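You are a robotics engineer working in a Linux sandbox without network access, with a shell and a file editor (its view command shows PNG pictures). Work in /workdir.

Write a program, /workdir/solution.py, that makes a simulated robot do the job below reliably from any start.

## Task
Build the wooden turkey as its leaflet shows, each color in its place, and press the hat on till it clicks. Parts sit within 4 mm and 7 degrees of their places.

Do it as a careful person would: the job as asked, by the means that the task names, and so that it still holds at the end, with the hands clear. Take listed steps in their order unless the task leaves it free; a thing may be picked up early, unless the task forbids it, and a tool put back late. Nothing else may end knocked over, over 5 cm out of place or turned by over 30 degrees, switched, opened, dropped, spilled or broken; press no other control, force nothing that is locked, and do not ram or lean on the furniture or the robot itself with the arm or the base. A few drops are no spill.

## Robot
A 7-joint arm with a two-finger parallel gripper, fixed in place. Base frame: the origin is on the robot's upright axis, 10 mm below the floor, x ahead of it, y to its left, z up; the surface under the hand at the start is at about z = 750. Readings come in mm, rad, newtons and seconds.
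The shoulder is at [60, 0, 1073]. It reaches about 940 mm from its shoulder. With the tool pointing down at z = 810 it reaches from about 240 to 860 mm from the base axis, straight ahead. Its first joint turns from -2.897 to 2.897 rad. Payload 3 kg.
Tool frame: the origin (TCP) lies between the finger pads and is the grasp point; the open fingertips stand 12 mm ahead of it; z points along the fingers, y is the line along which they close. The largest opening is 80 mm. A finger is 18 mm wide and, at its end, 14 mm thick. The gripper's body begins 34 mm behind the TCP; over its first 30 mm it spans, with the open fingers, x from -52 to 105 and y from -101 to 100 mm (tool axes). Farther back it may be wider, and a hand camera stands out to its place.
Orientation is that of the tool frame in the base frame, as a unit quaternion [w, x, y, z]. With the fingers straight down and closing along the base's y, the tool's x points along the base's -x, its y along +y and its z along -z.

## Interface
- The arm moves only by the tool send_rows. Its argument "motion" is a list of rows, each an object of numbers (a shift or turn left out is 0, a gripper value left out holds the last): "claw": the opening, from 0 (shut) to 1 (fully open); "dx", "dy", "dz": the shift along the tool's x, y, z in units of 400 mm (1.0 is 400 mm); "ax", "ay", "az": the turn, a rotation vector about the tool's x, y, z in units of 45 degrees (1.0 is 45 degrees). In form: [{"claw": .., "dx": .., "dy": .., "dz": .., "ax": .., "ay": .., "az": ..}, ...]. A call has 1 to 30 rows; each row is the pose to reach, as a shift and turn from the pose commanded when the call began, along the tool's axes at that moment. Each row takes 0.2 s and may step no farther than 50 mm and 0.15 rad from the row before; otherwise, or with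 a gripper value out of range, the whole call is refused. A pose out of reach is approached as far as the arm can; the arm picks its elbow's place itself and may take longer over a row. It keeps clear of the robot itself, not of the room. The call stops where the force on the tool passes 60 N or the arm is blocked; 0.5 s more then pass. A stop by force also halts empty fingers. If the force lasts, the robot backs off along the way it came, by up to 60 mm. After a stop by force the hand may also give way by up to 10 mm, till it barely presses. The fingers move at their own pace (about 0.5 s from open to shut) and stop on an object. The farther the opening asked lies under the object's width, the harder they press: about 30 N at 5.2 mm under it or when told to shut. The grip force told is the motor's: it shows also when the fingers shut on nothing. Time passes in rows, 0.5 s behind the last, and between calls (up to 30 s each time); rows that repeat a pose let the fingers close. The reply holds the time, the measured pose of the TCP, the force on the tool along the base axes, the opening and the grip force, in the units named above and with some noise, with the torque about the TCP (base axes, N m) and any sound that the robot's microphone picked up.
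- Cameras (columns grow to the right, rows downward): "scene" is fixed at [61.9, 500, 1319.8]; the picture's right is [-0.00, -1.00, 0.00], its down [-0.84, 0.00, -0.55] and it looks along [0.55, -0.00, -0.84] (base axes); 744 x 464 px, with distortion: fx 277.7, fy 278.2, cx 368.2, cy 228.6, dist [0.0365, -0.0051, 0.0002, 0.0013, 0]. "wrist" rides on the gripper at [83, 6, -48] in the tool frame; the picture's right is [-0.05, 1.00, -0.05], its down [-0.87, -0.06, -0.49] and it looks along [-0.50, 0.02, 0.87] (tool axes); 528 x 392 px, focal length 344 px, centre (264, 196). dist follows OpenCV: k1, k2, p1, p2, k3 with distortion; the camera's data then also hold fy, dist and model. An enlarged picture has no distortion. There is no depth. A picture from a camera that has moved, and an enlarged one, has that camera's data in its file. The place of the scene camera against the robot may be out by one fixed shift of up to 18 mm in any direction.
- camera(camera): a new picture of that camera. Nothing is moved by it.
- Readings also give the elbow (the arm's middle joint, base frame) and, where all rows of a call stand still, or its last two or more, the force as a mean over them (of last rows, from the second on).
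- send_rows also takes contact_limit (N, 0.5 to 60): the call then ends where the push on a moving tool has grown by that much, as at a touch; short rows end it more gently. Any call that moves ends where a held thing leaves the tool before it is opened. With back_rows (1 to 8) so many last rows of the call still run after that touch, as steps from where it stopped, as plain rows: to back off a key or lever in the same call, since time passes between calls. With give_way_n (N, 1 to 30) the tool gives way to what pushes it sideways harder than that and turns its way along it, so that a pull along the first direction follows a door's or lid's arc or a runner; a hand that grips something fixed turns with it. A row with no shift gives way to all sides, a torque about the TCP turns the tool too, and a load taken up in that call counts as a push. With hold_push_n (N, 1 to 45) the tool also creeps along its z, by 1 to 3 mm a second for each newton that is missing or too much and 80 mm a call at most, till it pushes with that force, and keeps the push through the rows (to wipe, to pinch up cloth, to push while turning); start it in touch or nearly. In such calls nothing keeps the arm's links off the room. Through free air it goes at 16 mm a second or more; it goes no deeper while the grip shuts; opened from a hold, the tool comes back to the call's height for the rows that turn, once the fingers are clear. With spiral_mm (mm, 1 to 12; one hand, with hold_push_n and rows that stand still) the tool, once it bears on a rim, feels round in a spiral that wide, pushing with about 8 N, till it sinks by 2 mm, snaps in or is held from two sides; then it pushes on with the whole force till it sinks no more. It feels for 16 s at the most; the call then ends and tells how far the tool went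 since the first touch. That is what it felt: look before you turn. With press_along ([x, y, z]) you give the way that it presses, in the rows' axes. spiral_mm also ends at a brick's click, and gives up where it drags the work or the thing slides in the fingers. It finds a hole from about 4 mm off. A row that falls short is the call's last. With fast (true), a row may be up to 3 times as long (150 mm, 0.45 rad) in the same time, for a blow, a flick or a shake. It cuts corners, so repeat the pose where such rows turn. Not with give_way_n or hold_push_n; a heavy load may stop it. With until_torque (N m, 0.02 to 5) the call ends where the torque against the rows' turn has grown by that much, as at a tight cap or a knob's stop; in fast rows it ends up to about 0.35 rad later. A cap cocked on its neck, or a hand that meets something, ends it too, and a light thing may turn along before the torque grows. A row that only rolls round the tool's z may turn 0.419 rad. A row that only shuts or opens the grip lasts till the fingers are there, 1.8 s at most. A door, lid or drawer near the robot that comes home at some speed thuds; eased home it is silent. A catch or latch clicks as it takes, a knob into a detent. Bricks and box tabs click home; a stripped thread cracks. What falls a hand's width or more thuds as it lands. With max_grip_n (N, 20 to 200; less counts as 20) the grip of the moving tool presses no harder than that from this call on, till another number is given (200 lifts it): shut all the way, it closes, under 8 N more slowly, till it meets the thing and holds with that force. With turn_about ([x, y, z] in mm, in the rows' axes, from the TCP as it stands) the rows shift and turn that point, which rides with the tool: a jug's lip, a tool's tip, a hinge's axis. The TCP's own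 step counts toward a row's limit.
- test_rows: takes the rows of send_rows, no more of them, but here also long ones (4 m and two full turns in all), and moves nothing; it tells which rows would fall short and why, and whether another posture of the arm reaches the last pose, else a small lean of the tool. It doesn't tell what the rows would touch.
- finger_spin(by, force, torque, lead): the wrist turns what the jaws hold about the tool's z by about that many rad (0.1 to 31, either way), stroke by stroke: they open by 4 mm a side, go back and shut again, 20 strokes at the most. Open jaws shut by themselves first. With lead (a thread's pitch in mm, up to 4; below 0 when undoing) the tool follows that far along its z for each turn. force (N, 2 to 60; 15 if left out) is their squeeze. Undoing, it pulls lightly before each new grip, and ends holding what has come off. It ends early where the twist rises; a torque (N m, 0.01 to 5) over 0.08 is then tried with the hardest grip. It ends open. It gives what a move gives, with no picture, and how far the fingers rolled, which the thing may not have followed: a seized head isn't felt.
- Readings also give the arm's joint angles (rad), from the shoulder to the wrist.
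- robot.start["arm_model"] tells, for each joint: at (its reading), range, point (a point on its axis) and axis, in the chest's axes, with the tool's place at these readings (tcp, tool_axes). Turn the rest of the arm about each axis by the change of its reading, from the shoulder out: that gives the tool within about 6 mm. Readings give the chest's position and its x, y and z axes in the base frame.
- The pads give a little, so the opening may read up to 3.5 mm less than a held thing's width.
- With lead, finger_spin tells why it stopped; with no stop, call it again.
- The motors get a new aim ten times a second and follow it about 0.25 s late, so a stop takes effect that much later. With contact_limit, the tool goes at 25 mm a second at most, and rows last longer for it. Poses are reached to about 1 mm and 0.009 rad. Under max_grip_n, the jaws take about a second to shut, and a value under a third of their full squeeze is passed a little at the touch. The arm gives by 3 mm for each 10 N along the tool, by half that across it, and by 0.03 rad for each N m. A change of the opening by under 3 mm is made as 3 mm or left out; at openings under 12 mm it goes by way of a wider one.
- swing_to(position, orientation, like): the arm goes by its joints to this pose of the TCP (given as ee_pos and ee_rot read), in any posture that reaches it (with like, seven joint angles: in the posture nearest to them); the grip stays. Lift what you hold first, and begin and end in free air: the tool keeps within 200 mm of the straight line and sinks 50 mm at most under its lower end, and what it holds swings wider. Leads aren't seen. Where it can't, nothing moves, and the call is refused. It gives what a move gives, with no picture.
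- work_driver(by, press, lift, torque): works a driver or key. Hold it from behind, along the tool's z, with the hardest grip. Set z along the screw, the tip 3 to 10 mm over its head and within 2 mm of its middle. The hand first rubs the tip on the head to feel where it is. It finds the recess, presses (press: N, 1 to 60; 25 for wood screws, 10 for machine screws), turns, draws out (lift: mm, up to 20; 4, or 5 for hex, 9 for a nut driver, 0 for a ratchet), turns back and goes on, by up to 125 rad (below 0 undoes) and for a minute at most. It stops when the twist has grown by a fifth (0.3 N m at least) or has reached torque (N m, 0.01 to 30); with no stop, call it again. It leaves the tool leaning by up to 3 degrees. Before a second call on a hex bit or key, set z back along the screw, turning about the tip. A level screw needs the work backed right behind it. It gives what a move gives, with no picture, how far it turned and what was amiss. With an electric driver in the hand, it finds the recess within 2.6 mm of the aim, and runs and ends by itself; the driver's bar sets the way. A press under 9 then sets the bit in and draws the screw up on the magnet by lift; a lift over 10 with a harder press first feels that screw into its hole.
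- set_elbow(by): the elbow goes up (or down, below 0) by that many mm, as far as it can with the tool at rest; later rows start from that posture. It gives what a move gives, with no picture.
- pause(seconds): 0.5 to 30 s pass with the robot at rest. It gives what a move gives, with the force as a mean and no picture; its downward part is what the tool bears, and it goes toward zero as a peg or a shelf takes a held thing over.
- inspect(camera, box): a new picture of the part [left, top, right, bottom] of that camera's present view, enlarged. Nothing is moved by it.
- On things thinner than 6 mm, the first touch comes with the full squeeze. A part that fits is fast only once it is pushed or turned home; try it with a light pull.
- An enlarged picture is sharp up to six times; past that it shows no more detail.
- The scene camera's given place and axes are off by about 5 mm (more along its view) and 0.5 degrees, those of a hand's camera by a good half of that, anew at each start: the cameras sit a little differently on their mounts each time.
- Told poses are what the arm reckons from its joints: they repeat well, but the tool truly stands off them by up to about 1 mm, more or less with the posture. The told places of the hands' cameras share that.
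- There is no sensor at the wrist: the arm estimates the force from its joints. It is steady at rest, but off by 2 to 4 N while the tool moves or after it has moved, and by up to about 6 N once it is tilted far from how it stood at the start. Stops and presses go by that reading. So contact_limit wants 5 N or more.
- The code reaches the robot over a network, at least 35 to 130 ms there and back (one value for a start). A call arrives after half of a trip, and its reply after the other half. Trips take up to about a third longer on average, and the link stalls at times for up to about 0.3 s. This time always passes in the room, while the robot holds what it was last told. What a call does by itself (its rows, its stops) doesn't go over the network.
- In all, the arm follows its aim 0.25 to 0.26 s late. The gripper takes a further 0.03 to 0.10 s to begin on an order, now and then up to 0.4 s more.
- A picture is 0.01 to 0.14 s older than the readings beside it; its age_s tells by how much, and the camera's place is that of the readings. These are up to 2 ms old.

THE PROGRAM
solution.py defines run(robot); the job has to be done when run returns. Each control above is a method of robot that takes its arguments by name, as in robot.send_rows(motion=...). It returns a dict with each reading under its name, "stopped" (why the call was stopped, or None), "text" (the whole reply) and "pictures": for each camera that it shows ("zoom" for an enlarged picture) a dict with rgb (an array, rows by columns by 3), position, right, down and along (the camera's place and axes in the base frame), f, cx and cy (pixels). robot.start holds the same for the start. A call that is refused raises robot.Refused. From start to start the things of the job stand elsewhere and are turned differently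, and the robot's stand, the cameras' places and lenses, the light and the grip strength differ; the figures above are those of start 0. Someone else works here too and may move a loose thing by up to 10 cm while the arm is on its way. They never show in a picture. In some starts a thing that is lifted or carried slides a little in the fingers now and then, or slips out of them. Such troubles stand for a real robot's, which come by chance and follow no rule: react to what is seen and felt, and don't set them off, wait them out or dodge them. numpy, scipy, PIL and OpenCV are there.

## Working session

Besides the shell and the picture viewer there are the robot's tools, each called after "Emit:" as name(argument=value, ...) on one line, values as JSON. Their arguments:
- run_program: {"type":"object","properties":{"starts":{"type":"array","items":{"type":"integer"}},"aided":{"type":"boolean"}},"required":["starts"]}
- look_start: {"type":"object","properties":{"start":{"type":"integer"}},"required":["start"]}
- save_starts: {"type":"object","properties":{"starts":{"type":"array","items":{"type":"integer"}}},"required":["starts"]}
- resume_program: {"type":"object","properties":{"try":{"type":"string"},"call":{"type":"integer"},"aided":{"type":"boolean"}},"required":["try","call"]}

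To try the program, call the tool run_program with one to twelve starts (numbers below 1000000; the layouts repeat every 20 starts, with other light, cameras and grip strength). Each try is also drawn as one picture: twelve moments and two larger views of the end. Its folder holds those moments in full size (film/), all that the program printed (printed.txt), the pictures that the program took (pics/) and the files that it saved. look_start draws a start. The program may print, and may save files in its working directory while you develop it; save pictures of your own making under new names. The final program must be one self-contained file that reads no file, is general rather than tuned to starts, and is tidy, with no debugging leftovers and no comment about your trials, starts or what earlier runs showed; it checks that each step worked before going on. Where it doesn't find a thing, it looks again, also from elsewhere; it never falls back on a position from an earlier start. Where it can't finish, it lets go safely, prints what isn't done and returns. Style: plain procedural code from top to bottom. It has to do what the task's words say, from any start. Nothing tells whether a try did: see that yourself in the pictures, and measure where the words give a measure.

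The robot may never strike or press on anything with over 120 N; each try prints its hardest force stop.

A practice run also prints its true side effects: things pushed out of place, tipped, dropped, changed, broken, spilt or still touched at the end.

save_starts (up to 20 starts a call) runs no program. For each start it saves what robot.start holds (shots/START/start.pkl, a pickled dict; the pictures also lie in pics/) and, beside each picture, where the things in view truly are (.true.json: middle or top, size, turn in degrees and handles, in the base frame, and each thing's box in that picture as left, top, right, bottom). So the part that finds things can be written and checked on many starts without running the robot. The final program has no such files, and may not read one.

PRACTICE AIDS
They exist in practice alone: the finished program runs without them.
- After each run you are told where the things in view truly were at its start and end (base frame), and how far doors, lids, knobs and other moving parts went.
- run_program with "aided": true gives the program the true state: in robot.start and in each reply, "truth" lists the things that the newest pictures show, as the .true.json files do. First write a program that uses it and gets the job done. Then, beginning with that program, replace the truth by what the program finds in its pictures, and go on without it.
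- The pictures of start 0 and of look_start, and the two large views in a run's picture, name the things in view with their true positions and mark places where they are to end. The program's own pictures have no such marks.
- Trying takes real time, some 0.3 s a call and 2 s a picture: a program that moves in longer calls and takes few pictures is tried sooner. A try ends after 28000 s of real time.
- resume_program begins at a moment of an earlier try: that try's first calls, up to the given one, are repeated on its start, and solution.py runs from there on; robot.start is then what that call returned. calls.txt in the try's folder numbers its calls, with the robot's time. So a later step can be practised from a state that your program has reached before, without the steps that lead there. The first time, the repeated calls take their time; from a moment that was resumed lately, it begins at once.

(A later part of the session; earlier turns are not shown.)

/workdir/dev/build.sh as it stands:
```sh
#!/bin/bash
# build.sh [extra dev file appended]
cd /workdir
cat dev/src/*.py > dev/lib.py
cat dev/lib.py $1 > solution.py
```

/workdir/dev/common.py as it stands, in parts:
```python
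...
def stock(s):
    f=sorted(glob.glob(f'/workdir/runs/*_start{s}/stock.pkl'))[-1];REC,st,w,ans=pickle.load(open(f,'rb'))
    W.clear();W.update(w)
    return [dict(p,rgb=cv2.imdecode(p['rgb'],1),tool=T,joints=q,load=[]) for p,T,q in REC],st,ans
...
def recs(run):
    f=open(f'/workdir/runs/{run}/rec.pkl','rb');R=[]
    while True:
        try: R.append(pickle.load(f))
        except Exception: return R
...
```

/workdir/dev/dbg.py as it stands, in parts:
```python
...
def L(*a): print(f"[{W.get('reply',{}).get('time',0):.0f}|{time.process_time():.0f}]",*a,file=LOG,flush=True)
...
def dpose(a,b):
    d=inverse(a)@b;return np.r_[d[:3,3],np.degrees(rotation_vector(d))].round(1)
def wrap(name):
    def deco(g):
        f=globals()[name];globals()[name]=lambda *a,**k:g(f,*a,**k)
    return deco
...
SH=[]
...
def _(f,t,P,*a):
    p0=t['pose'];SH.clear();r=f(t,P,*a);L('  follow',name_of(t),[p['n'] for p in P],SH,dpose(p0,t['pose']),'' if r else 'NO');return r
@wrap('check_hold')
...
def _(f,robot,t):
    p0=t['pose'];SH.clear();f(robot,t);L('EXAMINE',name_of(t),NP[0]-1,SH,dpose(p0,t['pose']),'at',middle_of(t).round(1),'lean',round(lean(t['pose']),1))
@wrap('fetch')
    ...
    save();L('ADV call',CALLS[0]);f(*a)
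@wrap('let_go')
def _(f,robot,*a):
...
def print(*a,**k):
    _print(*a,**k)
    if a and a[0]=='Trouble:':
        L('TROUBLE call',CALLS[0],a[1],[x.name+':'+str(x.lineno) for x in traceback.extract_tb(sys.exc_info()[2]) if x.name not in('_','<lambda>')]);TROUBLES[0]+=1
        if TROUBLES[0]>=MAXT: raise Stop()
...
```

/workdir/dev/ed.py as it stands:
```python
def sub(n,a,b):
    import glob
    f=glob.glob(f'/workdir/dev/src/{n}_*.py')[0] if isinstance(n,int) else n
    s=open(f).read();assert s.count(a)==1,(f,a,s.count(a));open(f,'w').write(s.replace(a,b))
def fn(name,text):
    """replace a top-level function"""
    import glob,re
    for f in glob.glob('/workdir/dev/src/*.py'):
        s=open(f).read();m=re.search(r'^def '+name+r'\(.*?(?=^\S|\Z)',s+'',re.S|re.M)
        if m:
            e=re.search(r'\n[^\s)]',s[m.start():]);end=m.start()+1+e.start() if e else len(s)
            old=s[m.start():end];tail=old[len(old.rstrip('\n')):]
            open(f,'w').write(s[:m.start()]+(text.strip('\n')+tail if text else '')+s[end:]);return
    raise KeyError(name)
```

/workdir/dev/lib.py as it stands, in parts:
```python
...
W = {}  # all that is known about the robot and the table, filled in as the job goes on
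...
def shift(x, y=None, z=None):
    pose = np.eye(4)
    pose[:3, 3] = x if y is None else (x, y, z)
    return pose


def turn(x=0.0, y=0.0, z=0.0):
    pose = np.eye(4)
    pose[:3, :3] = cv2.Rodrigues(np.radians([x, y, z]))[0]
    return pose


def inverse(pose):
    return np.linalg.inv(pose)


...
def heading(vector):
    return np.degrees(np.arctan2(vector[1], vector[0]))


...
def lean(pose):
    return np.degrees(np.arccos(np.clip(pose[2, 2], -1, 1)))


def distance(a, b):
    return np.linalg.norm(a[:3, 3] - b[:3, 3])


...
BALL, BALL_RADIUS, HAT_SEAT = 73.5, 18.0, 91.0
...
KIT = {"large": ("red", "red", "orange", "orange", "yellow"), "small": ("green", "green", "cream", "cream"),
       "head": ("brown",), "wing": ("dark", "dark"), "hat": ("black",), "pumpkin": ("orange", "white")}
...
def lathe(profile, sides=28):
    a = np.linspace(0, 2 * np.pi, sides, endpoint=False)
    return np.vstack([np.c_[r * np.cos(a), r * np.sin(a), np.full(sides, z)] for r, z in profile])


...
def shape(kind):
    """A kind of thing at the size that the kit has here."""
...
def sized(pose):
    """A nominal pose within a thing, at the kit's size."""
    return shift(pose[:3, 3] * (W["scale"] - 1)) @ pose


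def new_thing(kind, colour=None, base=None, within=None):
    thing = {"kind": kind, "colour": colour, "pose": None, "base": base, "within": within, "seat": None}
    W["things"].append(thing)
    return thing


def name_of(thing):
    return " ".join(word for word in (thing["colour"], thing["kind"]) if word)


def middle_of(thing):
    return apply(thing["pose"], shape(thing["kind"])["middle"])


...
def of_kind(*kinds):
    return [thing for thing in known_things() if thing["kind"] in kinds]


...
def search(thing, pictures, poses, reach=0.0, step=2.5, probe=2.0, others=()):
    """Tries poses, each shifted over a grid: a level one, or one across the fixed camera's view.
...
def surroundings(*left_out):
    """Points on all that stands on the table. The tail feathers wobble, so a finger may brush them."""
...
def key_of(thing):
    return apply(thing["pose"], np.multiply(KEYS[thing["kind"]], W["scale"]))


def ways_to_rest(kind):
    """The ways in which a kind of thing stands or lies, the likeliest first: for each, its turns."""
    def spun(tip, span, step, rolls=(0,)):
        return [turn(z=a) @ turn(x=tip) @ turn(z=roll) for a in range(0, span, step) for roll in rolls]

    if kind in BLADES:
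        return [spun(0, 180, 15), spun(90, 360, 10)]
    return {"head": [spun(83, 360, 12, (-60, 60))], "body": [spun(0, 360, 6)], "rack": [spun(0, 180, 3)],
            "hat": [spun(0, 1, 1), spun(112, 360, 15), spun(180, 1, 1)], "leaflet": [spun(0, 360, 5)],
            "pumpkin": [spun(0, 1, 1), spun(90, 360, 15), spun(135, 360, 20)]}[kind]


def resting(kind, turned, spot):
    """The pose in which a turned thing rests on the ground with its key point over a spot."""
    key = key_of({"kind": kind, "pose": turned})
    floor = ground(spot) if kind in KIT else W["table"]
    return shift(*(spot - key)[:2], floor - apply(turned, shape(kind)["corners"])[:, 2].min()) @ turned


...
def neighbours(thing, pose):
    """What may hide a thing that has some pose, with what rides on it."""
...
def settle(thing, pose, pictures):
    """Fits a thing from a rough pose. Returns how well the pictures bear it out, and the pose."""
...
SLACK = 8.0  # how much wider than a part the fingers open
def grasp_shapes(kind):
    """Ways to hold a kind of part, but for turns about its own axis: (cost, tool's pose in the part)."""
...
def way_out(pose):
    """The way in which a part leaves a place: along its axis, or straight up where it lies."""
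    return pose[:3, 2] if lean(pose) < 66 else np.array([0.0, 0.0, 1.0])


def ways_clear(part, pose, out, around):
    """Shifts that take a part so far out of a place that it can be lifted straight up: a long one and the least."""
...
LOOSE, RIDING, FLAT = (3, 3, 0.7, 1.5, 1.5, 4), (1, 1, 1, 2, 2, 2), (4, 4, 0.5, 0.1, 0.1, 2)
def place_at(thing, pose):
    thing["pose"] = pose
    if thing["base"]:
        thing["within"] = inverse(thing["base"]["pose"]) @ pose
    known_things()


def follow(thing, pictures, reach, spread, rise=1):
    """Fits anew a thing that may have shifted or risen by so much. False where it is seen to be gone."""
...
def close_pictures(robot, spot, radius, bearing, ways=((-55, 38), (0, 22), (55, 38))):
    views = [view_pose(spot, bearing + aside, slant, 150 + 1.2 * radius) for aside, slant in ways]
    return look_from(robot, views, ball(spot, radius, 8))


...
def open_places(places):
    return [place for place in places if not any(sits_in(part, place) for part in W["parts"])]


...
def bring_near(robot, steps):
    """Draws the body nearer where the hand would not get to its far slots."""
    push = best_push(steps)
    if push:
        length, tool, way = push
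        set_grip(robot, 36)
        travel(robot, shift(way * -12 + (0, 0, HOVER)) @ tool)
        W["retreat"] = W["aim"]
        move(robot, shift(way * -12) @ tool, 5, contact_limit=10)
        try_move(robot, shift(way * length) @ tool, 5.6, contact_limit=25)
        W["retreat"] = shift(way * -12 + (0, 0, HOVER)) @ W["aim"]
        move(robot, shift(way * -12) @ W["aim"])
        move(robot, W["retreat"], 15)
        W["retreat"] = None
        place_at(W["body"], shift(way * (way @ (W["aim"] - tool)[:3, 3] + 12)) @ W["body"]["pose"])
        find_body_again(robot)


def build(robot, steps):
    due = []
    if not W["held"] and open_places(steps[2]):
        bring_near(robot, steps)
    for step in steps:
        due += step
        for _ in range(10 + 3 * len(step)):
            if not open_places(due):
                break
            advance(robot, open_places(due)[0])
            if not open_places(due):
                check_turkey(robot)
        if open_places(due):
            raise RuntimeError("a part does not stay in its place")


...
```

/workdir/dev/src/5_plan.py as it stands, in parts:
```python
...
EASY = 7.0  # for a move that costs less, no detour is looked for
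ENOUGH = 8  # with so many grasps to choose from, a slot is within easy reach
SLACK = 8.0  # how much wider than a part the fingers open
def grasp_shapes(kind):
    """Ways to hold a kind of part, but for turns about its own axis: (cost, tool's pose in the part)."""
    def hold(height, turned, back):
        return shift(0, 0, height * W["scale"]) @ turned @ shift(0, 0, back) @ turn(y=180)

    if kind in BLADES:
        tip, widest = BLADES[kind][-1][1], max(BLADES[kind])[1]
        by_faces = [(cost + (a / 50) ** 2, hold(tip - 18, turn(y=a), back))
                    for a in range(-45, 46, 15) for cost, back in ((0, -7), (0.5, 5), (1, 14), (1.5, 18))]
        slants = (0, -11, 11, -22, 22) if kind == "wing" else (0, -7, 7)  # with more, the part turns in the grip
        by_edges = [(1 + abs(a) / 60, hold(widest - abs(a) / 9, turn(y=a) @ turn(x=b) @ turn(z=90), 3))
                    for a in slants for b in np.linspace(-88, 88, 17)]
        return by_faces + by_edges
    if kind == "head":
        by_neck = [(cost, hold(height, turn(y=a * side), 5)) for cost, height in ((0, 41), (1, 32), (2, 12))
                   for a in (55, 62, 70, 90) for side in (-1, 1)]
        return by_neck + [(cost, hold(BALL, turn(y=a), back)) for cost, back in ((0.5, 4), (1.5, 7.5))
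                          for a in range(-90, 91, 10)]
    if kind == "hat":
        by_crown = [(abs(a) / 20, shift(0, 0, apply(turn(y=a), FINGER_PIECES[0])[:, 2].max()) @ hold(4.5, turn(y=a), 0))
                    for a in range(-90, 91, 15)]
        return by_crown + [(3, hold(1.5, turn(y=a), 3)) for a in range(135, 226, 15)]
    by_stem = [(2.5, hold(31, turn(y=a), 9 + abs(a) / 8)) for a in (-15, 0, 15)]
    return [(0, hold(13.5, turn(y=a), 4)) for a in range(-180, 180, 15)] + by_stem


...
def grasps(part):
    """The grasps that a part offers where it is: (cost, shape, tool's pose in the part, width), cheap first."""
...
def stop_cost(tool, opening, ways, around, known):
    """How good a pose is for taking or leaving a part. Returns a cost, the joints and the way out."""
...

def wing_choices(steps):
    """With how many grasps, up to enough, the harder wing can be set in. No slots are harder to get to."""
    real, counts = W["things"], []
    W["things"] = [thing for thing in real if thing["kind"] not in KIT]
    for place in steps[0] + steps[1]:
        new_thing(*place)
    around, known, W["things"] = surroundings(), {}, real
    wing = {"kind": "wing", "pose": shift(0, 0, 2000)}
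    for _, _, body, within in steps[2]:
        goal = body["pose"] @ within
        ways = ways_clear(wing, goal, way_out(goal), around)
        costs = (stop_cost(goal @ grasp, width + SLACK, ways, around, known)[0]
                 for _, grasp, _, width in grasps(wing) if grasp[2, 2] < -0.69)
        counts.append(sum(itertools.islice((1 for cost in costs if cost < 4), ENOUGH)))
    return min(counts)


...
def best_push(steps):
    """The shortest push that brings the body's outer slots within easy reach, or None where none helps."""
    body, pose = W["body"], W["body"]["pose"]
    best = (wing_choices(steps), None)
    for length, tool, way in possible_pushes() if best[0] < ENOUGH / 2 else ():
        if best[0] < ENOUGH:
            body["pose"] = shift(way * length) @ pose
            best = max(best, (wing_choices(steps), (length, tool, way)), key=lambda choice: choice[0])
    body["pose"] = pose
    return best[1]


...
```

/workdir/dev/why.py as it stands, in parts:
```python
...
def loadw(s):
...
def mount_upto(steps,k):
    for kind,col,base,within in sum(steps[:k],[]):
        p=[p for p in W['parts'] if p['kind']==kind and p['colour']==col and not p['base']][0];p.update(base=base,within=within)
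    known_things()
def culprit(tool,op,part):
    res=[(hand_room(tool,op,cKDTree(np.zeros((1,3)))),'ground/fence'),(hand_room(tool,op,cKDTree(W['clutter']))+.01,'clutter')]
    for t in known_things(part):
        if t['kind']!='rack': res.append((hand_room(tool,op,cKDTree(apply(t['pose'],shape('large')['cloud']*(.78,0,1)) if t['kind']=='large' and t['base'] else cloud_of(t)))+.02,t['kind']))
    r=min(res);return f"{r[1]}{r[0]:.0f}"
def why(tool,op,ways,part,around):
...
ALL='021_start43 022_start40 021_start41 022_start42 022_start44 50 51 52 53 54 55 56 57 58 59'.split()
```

```bash
cd /workdir && cat > dev/x2.py <<'E'
from why import *
import collections
for run in ALL:
    if run.isdigit():
        P,st,ans=stock(int(run));tr=st.get('truth')
    else:
        R=recs(run);tr=[r[2] for r in R if r[0]['fixed']][0] if run>'022' else None
    if not tr: print(run,'no truth');continue
    loadw('w'+run.split('start')[-1]);out=''
    for p in W['parts']:
        t=min(tr,key=lambda t:np.linalg.norm(t['centre']-middle_of(p)));d=np.linalg.norm(t['centre']-middle_of(p))
        if d>4 or abs(t.get('tilt',0)-lean(p['pose']))>6: out+=f" | {name_of(p)}~{t['name']} d{d:.0f} tilt{t.get('tilt')} {lean(p['pose']):.0f} m{p['merit']:.2f}"
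    print(run,out)
steps=loadw('w59');mount_upto(steps,5);place=steps[5][1];p=[p for p in W['parts'] if (p['kind'],p['colour'])==place[:2]][0]
around=surroundings(p);C=collections.Counter()
for cost,G in grasp_shapes('pumpkin'):
  if G[2,2]<-.6:
    out=[]
    for a in range(0,360,20):
        goal=place[2]['pose']@turn(z=a);w=6 if cost else 39
        out.append(why(goal@G,w+SLACK,ways_clear(p,goal,way_out(goal),around),p,around).replace('hit ','').replace('ground/fence','G').replace('leaflet','LF'))
    print(cost,round(180-lean(G)),' '.join(out))
E
python dev/x2.py
```

```text
021_start43 no truth
022_start40 
021_start41 no truth
022_start42 
022_start44 
50  | green small~small green feather d5 tilt0 1 m0.80 | cream small~small cream feather d4 tilt0 1 m0.68 | black hat~turkey hat d4 tilt20 6 m0.39
51 
52  | brown head~turkey head d8 tilt83 82 m0.69 | orange pumpkin~orange pumpkin d7 tilt0 103 m0.61
53 
54 
55 
56 
57 
58 
59 
0 45 head-32 head-30 body-25 LF-27 LF-29 LF-40 LF-39 LF-29 LF-28 G-21 G-21 large-30 large-39 large-43 large-43 large-47 small-46 head-49
0 30 head-36 head-30 hat-28 LF-16 LF-18 LF-15 LF-15 LF-17 LF-18 wing-10 wing-19 large-30 large-29 large-30 large-44 small-40 hat-43 hat-50
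0 15 small-28 head-30 hat-29 body-24 LF-17 LF-17 LF-17 LF-20 wing-9 wing-20 wing-24 wing-25 large-22 small-29 head-30 head-29 wing-24 wing-25
0 0 wing-24 small-25 hat-26 hat-22 hat-24 hat-22 wing-14 wing-11 wing-22 wing-24 small-25 hat-26 hat-22 hat-24 hat-22 small-20 small-20 wing-22
0 15 wing-20 wing-24 wing-25 large-22 small-29 head-30 head-29 wing-24 wing-25 small-28 head-30 hat-29 body-24 hat-14 small-20 small-19 small-12 head-18
0 30 wing-10 wing-19 large-30 large-29 large-30 large-44 small-40 hat-43 hat-50 head-36 head-30 hat-28 body-16 LF-11 small-7 small-6 LF-12 LF-10
0 45 LF-13 large-19 large-30 large-39 large-43 large-43 large-47 small-46 head-49 head-32 head-30 body-25 LF-27 LF-29 LF-40 LF-39 LF-29 LF-28
2.5 15 small-25 hat-30 hat-23 head-21 LF-10 LF-18 LF-20 LF-11 large-1 large-7 small-26 small-26 large-22 head-23 hat-28 hat-28 large-21 small-24
2.5 0 small-25 small-24 hat-20 head-21 head-19 hat-15 wing-2 wing-3 large-8 small-25 small-24 hat-20 head-21 large-21 small-19 small-17 small-20 head-21
2.5 15 head-14 small-26 small-26 large-22 head-23 hat-28 hat-28 large-21 small-24 small-25 hat-30 hat-23 head-21 hat-8 small-11 small-15 small-11 head-19
```

```bash
cd /workdir/dev && cat > /tmp/e.py <<'E'
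from ed import *
fn('wing_choices','''
def fewest_choices(steps):
    """With how many grasps, up to enough, the hardest of the wings and pumpkins can be set in, in its turn."""
    real, counts = W["things"], []
    W["things"] = [thing for thing in real if thing["kind"] not in KIT]
    for kind, colour, base, within in sum(steps, []):
        if kind in ("wing", "pumpkin"):
            around, part = surroundings(), {"kind": kind, "pose": shift(0, 0, 2000)}
            goal = base["pose"] @ within
            ways = ways_clear(part, goal, way_out(goal), around)
            costs = (stop_cost(goal @ grasp, width + SLACK, ways, around, {})[0]
                     for _, grasp, _, width in grasps(part) if grasp[2, 2] < -0.69)
            counts.append(sum(itertools.islice((1 for cost in costs if cost < 4), ENOUGH)))
        new_thing(kind, colour, W["things"][-1] if kind == "hat" else base, within)
    W["things"] = real
    return min(counts)
''')
s=open('src/5_plan.py').read().replace('wing_choices','fewest_choices').replace("brings the body's outer slots within","brings all places on the body within").replace("a slot is within easy","a place is within easy");open('src/5_plan.py','w').write(s)
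sub(5,'for a in (-15, 0, 15)]','for a in (-16, -8, 0, 8, 16)]')
sub(4,'''spun(90, 360, 15), spun(135, 360, 20)]''','''spun(72, 360, 15), spun(115, 360, 20)]''')
fn('examine','''
def other_poses(part):
    """Groups of poses that a part seen from afar may have instead."""
    kind, pose, centre = part["kind"], part["pose"], shift(middle_of(part))
    if kind == "head" and lean(pose) > 15:
        pivot = sized(shift(0, 0, BALL))
        level = pose @ pivot @ turn(z=heading(pose[2]))
        return [[level @ turn(y=tip) @ turn(z=roll) @ inverse(pivot) for roll in range(0, 360, 15)] for tip in (-10, 0, 10)]
    propped = [centre @ turn(*way) @ inverse(centre) @ pose for way in lathe(((14, 0), (28, 0)), 10)]
    return [propped] + [[resting(kind, turned, key_of(part)) for turned in turns] for turns in ways_to_rest(kind)]


def examine(robot, part):
    """Finds from near just how a loose part stands or lies."""
    pictures = close_pictures(robot, middle_of(part), shape(part["kind"])["radius"] + 15, heading(middle_of(part)))
    others, fits = neighbours(part, part["pose"]), []
    for poses in [[part["pose"]]] + other_poses(part):
        merit, pose = settle(part, search(part, pictures, poses, 8, 2, 1.5, others)[0][1], pictures)
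        fits.append((merit + 0.03 * (lean(pose) < 5), pose))
    merit, pose = max(fits, key=lambda fit: fit[0])
    if merit < 0.4:
        raise RuntimeError(f"the {name_of(part)} is not where it was")
    place_at(part, pose)
    for holder in of_kind("holder"):
        if 20 < distance(holder["pose"], pose) < 120:
            follow(holder, pictures, 4, FLAT)
''')
sub(6,'''    """Draws the body nearer where the hand would not get to its far slots."""''','''    """Shifts the body where the hand would not get to all its places."""''')
sub(6,'''    if not W["held"] and open_places(steps[2]):
''','''    if not W["held"]:
''')
E
PYTHONPATH=$PYTHONPATH:. python /tmp/e.py; cd ..; dev/build.sh dev/dbg.py; sed -i 's/wing_choices/fewest_choices/g' dev/t_plan.py; cat > dev/x2.py <<'E'
from why import *
for s in sys.argv[1:]:
    steps=loadw(s);t0=time.time();c=fewest_choices(steps);push=best_push(steps);out=f'[{c}'
    if push: W['body']['pose']=shift(push[2]*push[0])@W['body']['pose'];out+=f' push{push[0]} {fewest_choices(steps)}'
    print(s,out+f' {time.time()-t0:.0f}s]',end=' ')
E
export OMP_NUM_THREADS=1 OPENBLAS_NUM_THREADS=1; python dev/x2.py w52 w42 w44 w41 w53 w55 w56 & python dev/x2.py w57 w50 w59 w40 w43 w51 w54 w58; wait
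python - <<'E'
s=open('/workdir/dev/dbg.py').read()
s=s.replace("@wrap('let_go')","""@wrap('best_push')
def _(f,steps):
    r=f(steps);L('PUSHBODY',r and r[0]);return r
@wrap('find_body_again')
def _(f,robot):
    p0=W['body']['pose'];SH.clear();f(robot);L('BODY',NP[0]-1,SH,dpose(p0,W['body']['pose']))
@wrap('settle')
def _(f,*a):
    r=f(*a);ME.append(round(float(r[0]),2));return r
ME=[]
@wrap('let_go')""")
s=s.replace("p0=t['pose'];SH.clear();f(robot,t);L('EXAMINE',name_of(t),NP[0]-1,SH,","p0=t['pose'];ME.clear();f(robot,t);L('EXAMINE',name_of(t),NP[0]-1,ME,")
s=s.replace("r=f(t,P,*a);L('  follow'","r=f(t,P,*a);(t['kind']!='holder' or len(P)<3) and L('  follow'")
open('/workdir/dev/dbg.py','w').write(s)
E
dev/build.sh dev/dbg.py
```

```text
w57 [8 5s] w50 [8 5s] w59 [0 push40 5 11s] w40 [6 5s] w43 [4 5s] w51 [7 5s] w54 [7 5s] w58 [8 5s] w52 [0 push160 7 27s] w42 [0 push70 6 36s] w44 [0 push70 4 30s] w41 [3 19s] w53 [6 6s] w55 [7 6s] w56 [7 5s] 
```

Emit:
run_program(starts=[62,72,79,63], aided=true)

```text
start 62: the program ran to its end; ended at 442 s after 298 calls; force stops 0; side effects: none; picture: runs/024_start62/film.png
truly, at the start (base frame, mm): turkey body middle [651.0, 110.0, 787.0], turned -164.0 degrees; large red feather middle [466.0, 442.0, 807.0], turned -77.0 degrees; large orange feather middle [485.0, 363.0, 807.0], turned -77.0 degrees; large yellow feather middle [551.0, 504.0, 807.0], turned -77.0 degrees; large red feather middle [589.0, 347.0, 807.0], turned -77.0 degrees; large orange feather middle [570.0, 425.0, 807.0], turned -77.0 degrees; small cream feather middle [752.0, -154.0, 789.0], turned -74.0 degrees; small green feather middle [753.0, -242.0, 789.0], turned 103.0 degrees; small green feather middle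 [693.0, -88.0, 789.0], turned -69.0 degrees; small cream feather middle [344.0, 467.0, 789.0], turned -75.0 degrees; turkey wing middle [632.0, -145.0, 779.0], turned -78.0 degrees; turkey wing middle [538.0, -290.0, 779.0], turned 99.0 degrees; turkey head middle [655.0, -396.0, 751.0], turned -51.0 degrees; white pumpkin middle [594.0, -254.0, 764.0], turned 115.0 degrees; orange pumpkin middle [368.0, 318.0, 764.0], turned -21.0 degrees; turkey hat middle [701.0, -257.0, 760.0], turned 56.0 degrees
truly, at the end (base frame, mm): turkey body middle [651.0, 110.0, 787.0], turned -164.0 degrees; large red feather middle [466.0, 442.0, 807.0], turned -77.0 degrees; large orange feather middle [485.0, 363.0, 807.0], turned -77.0 degrees; large yellow feather middle [551.0, 504.0, 807.0], turned -77.0 degrees; large red feather middle [589.0, 347.0, 807.0], turned -77.0 degrees; large orange feather middle [570.0, 425.0, 807.0], turned -77.0 degrees; small cream feather middle [752.0, -154.0, 789.0], turned -74.0 degrees; small green feather middle [753.0, -242.0, 789.0], turned 103.0 degrees; small green feather middle [693.0, -88.0, 789.0], turned -69.0 degrees; small cream feather middle [344.0, 467.0, 789.0], turned -75.0 degrees; turkey wing middle [632.0, -145.0, 779.0], turned -78.0 degrees; turkey wing middle [538.0, -290.0, 779.0], turned 99.0 degrees; turkey head middle [655.0, -396.0, 751.0], turned -51.0 degrees; white pumpkin middle [594.0, -254.0, 764.0], turned 115.0 degrees; orange pumpkin middle [368.0, 318.0, 764.0], turned -21.0 degrees; turkey hat middle [701.0, -257.0, 760.0], turned 56.0 degrees
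Trouble: the leaflet could not be read
Trouble: the leaflet could not be read
Trouble: the leaflet could not be read

start 72: the program ran to its end; ended at 1386 s after 843 calls; force stops 0; side effects: none; picture: runs/024_start72/film.png
truly, at the start (base frame, mm): turkey body middle [534.0, 431.0, 789.0], turned -156.0 degrees; large orange feather middle [249.0, 552.0, 809.0], turned -37.0 degrees; large orange feather middle [275.0, 656.0, 809.0], turned -37.0 degrees; large yellow feather middle [210.0, 705.0, 809.0], turned -37.0 degrees; large red feather middle [183.0, 601.0, 809.0], turned -37.0 degrees; large red feather middle [341.0, 607.0, 809.0], turned -37.0 degrees; small cream feather middle [850.0, 276.0, 791.0], turned 145.0 degrees; small green feather middle [675.0, 255.0, 791.0], turned 141.0 degrees; small green feather middle [783.0, 324.0, 791.0], turned 145.0 degrees; small cream feather middle [708.0, 97.0, 791.0], turned 153.0 degrees; turkey wing middle [112.0, 514.0, 781.0], turned 156.0 degrees; turkey wing middle [703.0, 352.0, 781.0], turned 155.0 degrees; turkey head middle [701.0, 213.0, 767.0], turned -19.0 degrees; white pumpkin middle [648.0, 160.0, 766.0], turned -19.0 degrees; orange pumpkin middle [211.0, 441.0, 766.0], turned -40.0 degrees; turkey hat middle [764.0, 292.0, 761.0], turned -128.0 degrees
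truly, at the end (base frame, mm): turkey body middle [420.0, 380.0, 789.0], turned -156.0 degrees; large orange feather middle [511.0, 369.0, 841.0], turned -156.0 degrees; large orange feather middle [480.0, 355.0, 867.0], turned -156.0 degrees; large yellow feather middle [440.0, 334.0, 877.0], turned -156.0 degrees; large red feather middle [399.0, 318.0, 867.0], turned 24.0 degrees; large red feather middle [368.0, 303.0, 841.0], turned 24.0 degrees; small cream feather middle [382.0, 338.0, 841.0], turned 24.0 degrees; small green feather middle [447.0, 367.0, 856.0], turned 24.0 degrees; small green feather middle [411.0, 351.0, 856.0], turned 24.0 degrees; small cream feather middle [476.0, 380.0, 841.0], turned 24.0 degrees; turkey wing middle [475.0, 415.0, 812.0], turned -156.0 degrees; turkey wing middle [357.0, 360.0, 812.0], turned 24.0 degrees; turkey head middle [415.0, 392.0, 863.0], turned -157.0 degrees; white pumpkin middle [475.0, 453.0, 779.0], turned 28.0 degrees; orange pumpkin middle [327.0, 387.0, 779.0], turned 68.0 degrees; turkey hat middle [416.0, 387.0, 913.0], turned -144.0 degrees
ooyrr cggc wo 0.94
The turkey is built.

start 79: the program ran to its end; ended at 1595 s after 1071 calls; force stops 0; side effects: none; picture: runs/024_start79/film.png
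truly, at the start (base frame, mm): turkey body middle [494.0, 421.0, 797.0], turned 115.0 degrees; large red feather middle [239.0, 637.0, 818.0], turned -53.0 degrees; large orange feather middle [291.0, 567.0, 818.0], turned -53.0 degrees; large yellow feather middle [297.0, 733.0, 818.0], turned -53.0 degrees; large red feather middle [400.0, 595.0, 818.0], turned -53.0 degrees; large orange feather middle [349.0, 664.0, 818.0], turned -53.0 degrees; small cream feather middle [597.0, 8.0, 799.0], turned 132.0 degrees; small green feather middle [110.0, 587.0, 799.0], turned -70.0 degrees; small green feather middle [642.0, 274.0, 799.0], turned -48.0 degrees; small cream feather middle [740.0, 138.0, 799.0], turned -40.0 degrees; turkey wing middle [573.0, 165.0, 789.0], turned 116.0 degrees; turkey wing middle [701.0, 236.0, 789.0], turned -63.0 degrees; turkey head middle [609.0, 102.0, 767.0], turned 2.0 degrees; white pumpkin middle [649.0, 219.0, 772.0], turned -23.0 degrees; orange pumpkin middle [640.0, 20.0, 772.0], turned 149.0 degrees; turkey hat middle [211.0, 496.0, 768.0], turned 137.0 degrees
truly, at the end (base frame, mm): turkey body middle [457.0, 404.0, 797.0], turned 114.0 degrees; large red feather middle [392.0, 426.0, 879.0], turned -66.0 degrees; large orange feather middle [429.0, 341.0, 879.0], turned 114.0 degrees; large yellow feather middle [411.0, 384.0, 889.0], turned -66.0 degrees; large red feather middle [444.0, 308.0, 851.0], turned 114.0 degrees; large orange feather middle [377.0, 460.0, 851.0], turned -66.0 degrees; small cream feather middle [457.0, 345.0, 852.0], turned 114.0 degrees; small green feather middle [427.0, 413.0, 868.0], turned -66.0 degrees; small green feather middle [443.0, 376.0, 868.0], turned -66.0 degrees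; small cream feather middle [413.0, 444.0, 852.0], turned -66.0 degrees; turkey wing middle [492.0, 345.0, 822.0], turned 114.0 degrees; turkey wing middle [438.0, 470.0, 822.0], turned 114.0 degrees; turkey head middle [469.0, 409.0, 875.0], turned 112.0 degrees; white pumpkin middle [534.0, 344.0, 786.0], turned 34.0 degrees; orange pumpkin middle [465.0, 501.0, 786.0], turned -113.0 degrees; turkey hat middle [465.0, 407.0, 928.0], turned 105.0 degrees
Trouble: the leaflet could not be read
royro cggc wo 0.989
Trouble: no orange pumpkin was found
The turkey is built.

start 63: the program ran to its end; ended at 1174 s after 783 calls; force stops 0; side effects: none; picture: runs/024_start63/film.png
truly, at the start (base frame, mm): turkey body middle [555.0, 202.0, 796.0], turned 100.0 degrees; large red feather middle [364.0, 481.0, 817.0], turned -60.0 degrees; large orange feather middle [407.0, 406.0, 817.0], turned -60.0 degrees; large yellow feather middle [432.0, 570.0, 817.0], turned -60.0 degrees; large red feather middle [518.0, 421.0, 817.0], turned -60.0 degrees; large orange feather middle [475.0, 495.0, 817.0], turned -60.0 degrees; small cream feather middle [711.0, 56.0, 798.0], turned 131.0 degrees; small green feather middle [835.0, -59.0, 798.0], turned 129.0 degrees; small green feather middle [667.0, -188.0, 798.0], turned -51.0 degrees; small cream feather middle [677.0, -52.0, 798.0], turned 145.0 degrees; turkey wing middle [253.0, 453.0, 788.0], turned 120.0 degrees; turkey wing middle [762.0, 30.0, 788.0], turned -64.0 degrees; turkey head middle [767.0, -101.0, 768.0], turned -73.0 degrees; orange pumpkin middle [626.0, -73.0, 771.0], turned -84.0 degrees; white pumpkin middle [628.0, -277.0, 766.0], turned 75.0 degrees; turkey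 hat middle [313.0, 318.0, 766.0], turned 52.0 degrees
truly, at the end (base frame, mm): turkey body middle [488.0, 173.0, 796.0], turned 99.0 degrees; large red feather middle [433.0, 212.0, 878.0], turned -81.0 degrees; large orange feather middle [446.0, 119.0, 878.0], turned 99.0 degrees; large yellow feather middle [436.0, 165.0, 888.0], turned -81.0 degrees; large red feather middle [453.0, 84.0, 850.0], turned 99.0 degrees; large orange feather middle [428.0, 247.0, 850.0], turned -81.0 degrees; small cream feather middle [474.0, 116.0, 851.0], turned 99.0 degrees; small green feather middle [462.0, 189.0, 867.0], turned 99.0 degrees; small green feather middle [468.0, 149.0, 867.0], turned -81.0 degrees; small cream feather middle [457.0, 223.0, 851.0], turned -81.0 degrees; turkey wing middle [508.0, 107.0, 821.0], turned 99.0 degrees; turkey wing middle [487.0, 242.0, 821.0], turned 99.0 degrees; turkey head middle [503.0, 175.0, 873.0], turned 99.0 degrees; orange pumpkin middle [548.0, 96.0, 785.0], turned 96.0 degrees; white pumpkin middle [521.0, 264.0, 785.0], turned 17.0 degrees; turkey hat middle [501.0, 175.0, 926.0], turned -173.0 degrees
royro cggc ow 0.991
The turkey is built.
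```

```bash
cd /workdir; cp -r dev/src bak/src_ctx6_start; wc -l dev/src/*.py dev/dbg.py
```

```text
  279 dev/src/1_model.py
  287 dev/src/2_fit.py
  219 dev/src/3_arm.py
  312 dev/src/4_find.py
  280 dev/src/5_plan.py
  441 dev/src/6_work.py
  113 dev/dbg.py
 1931 total
```

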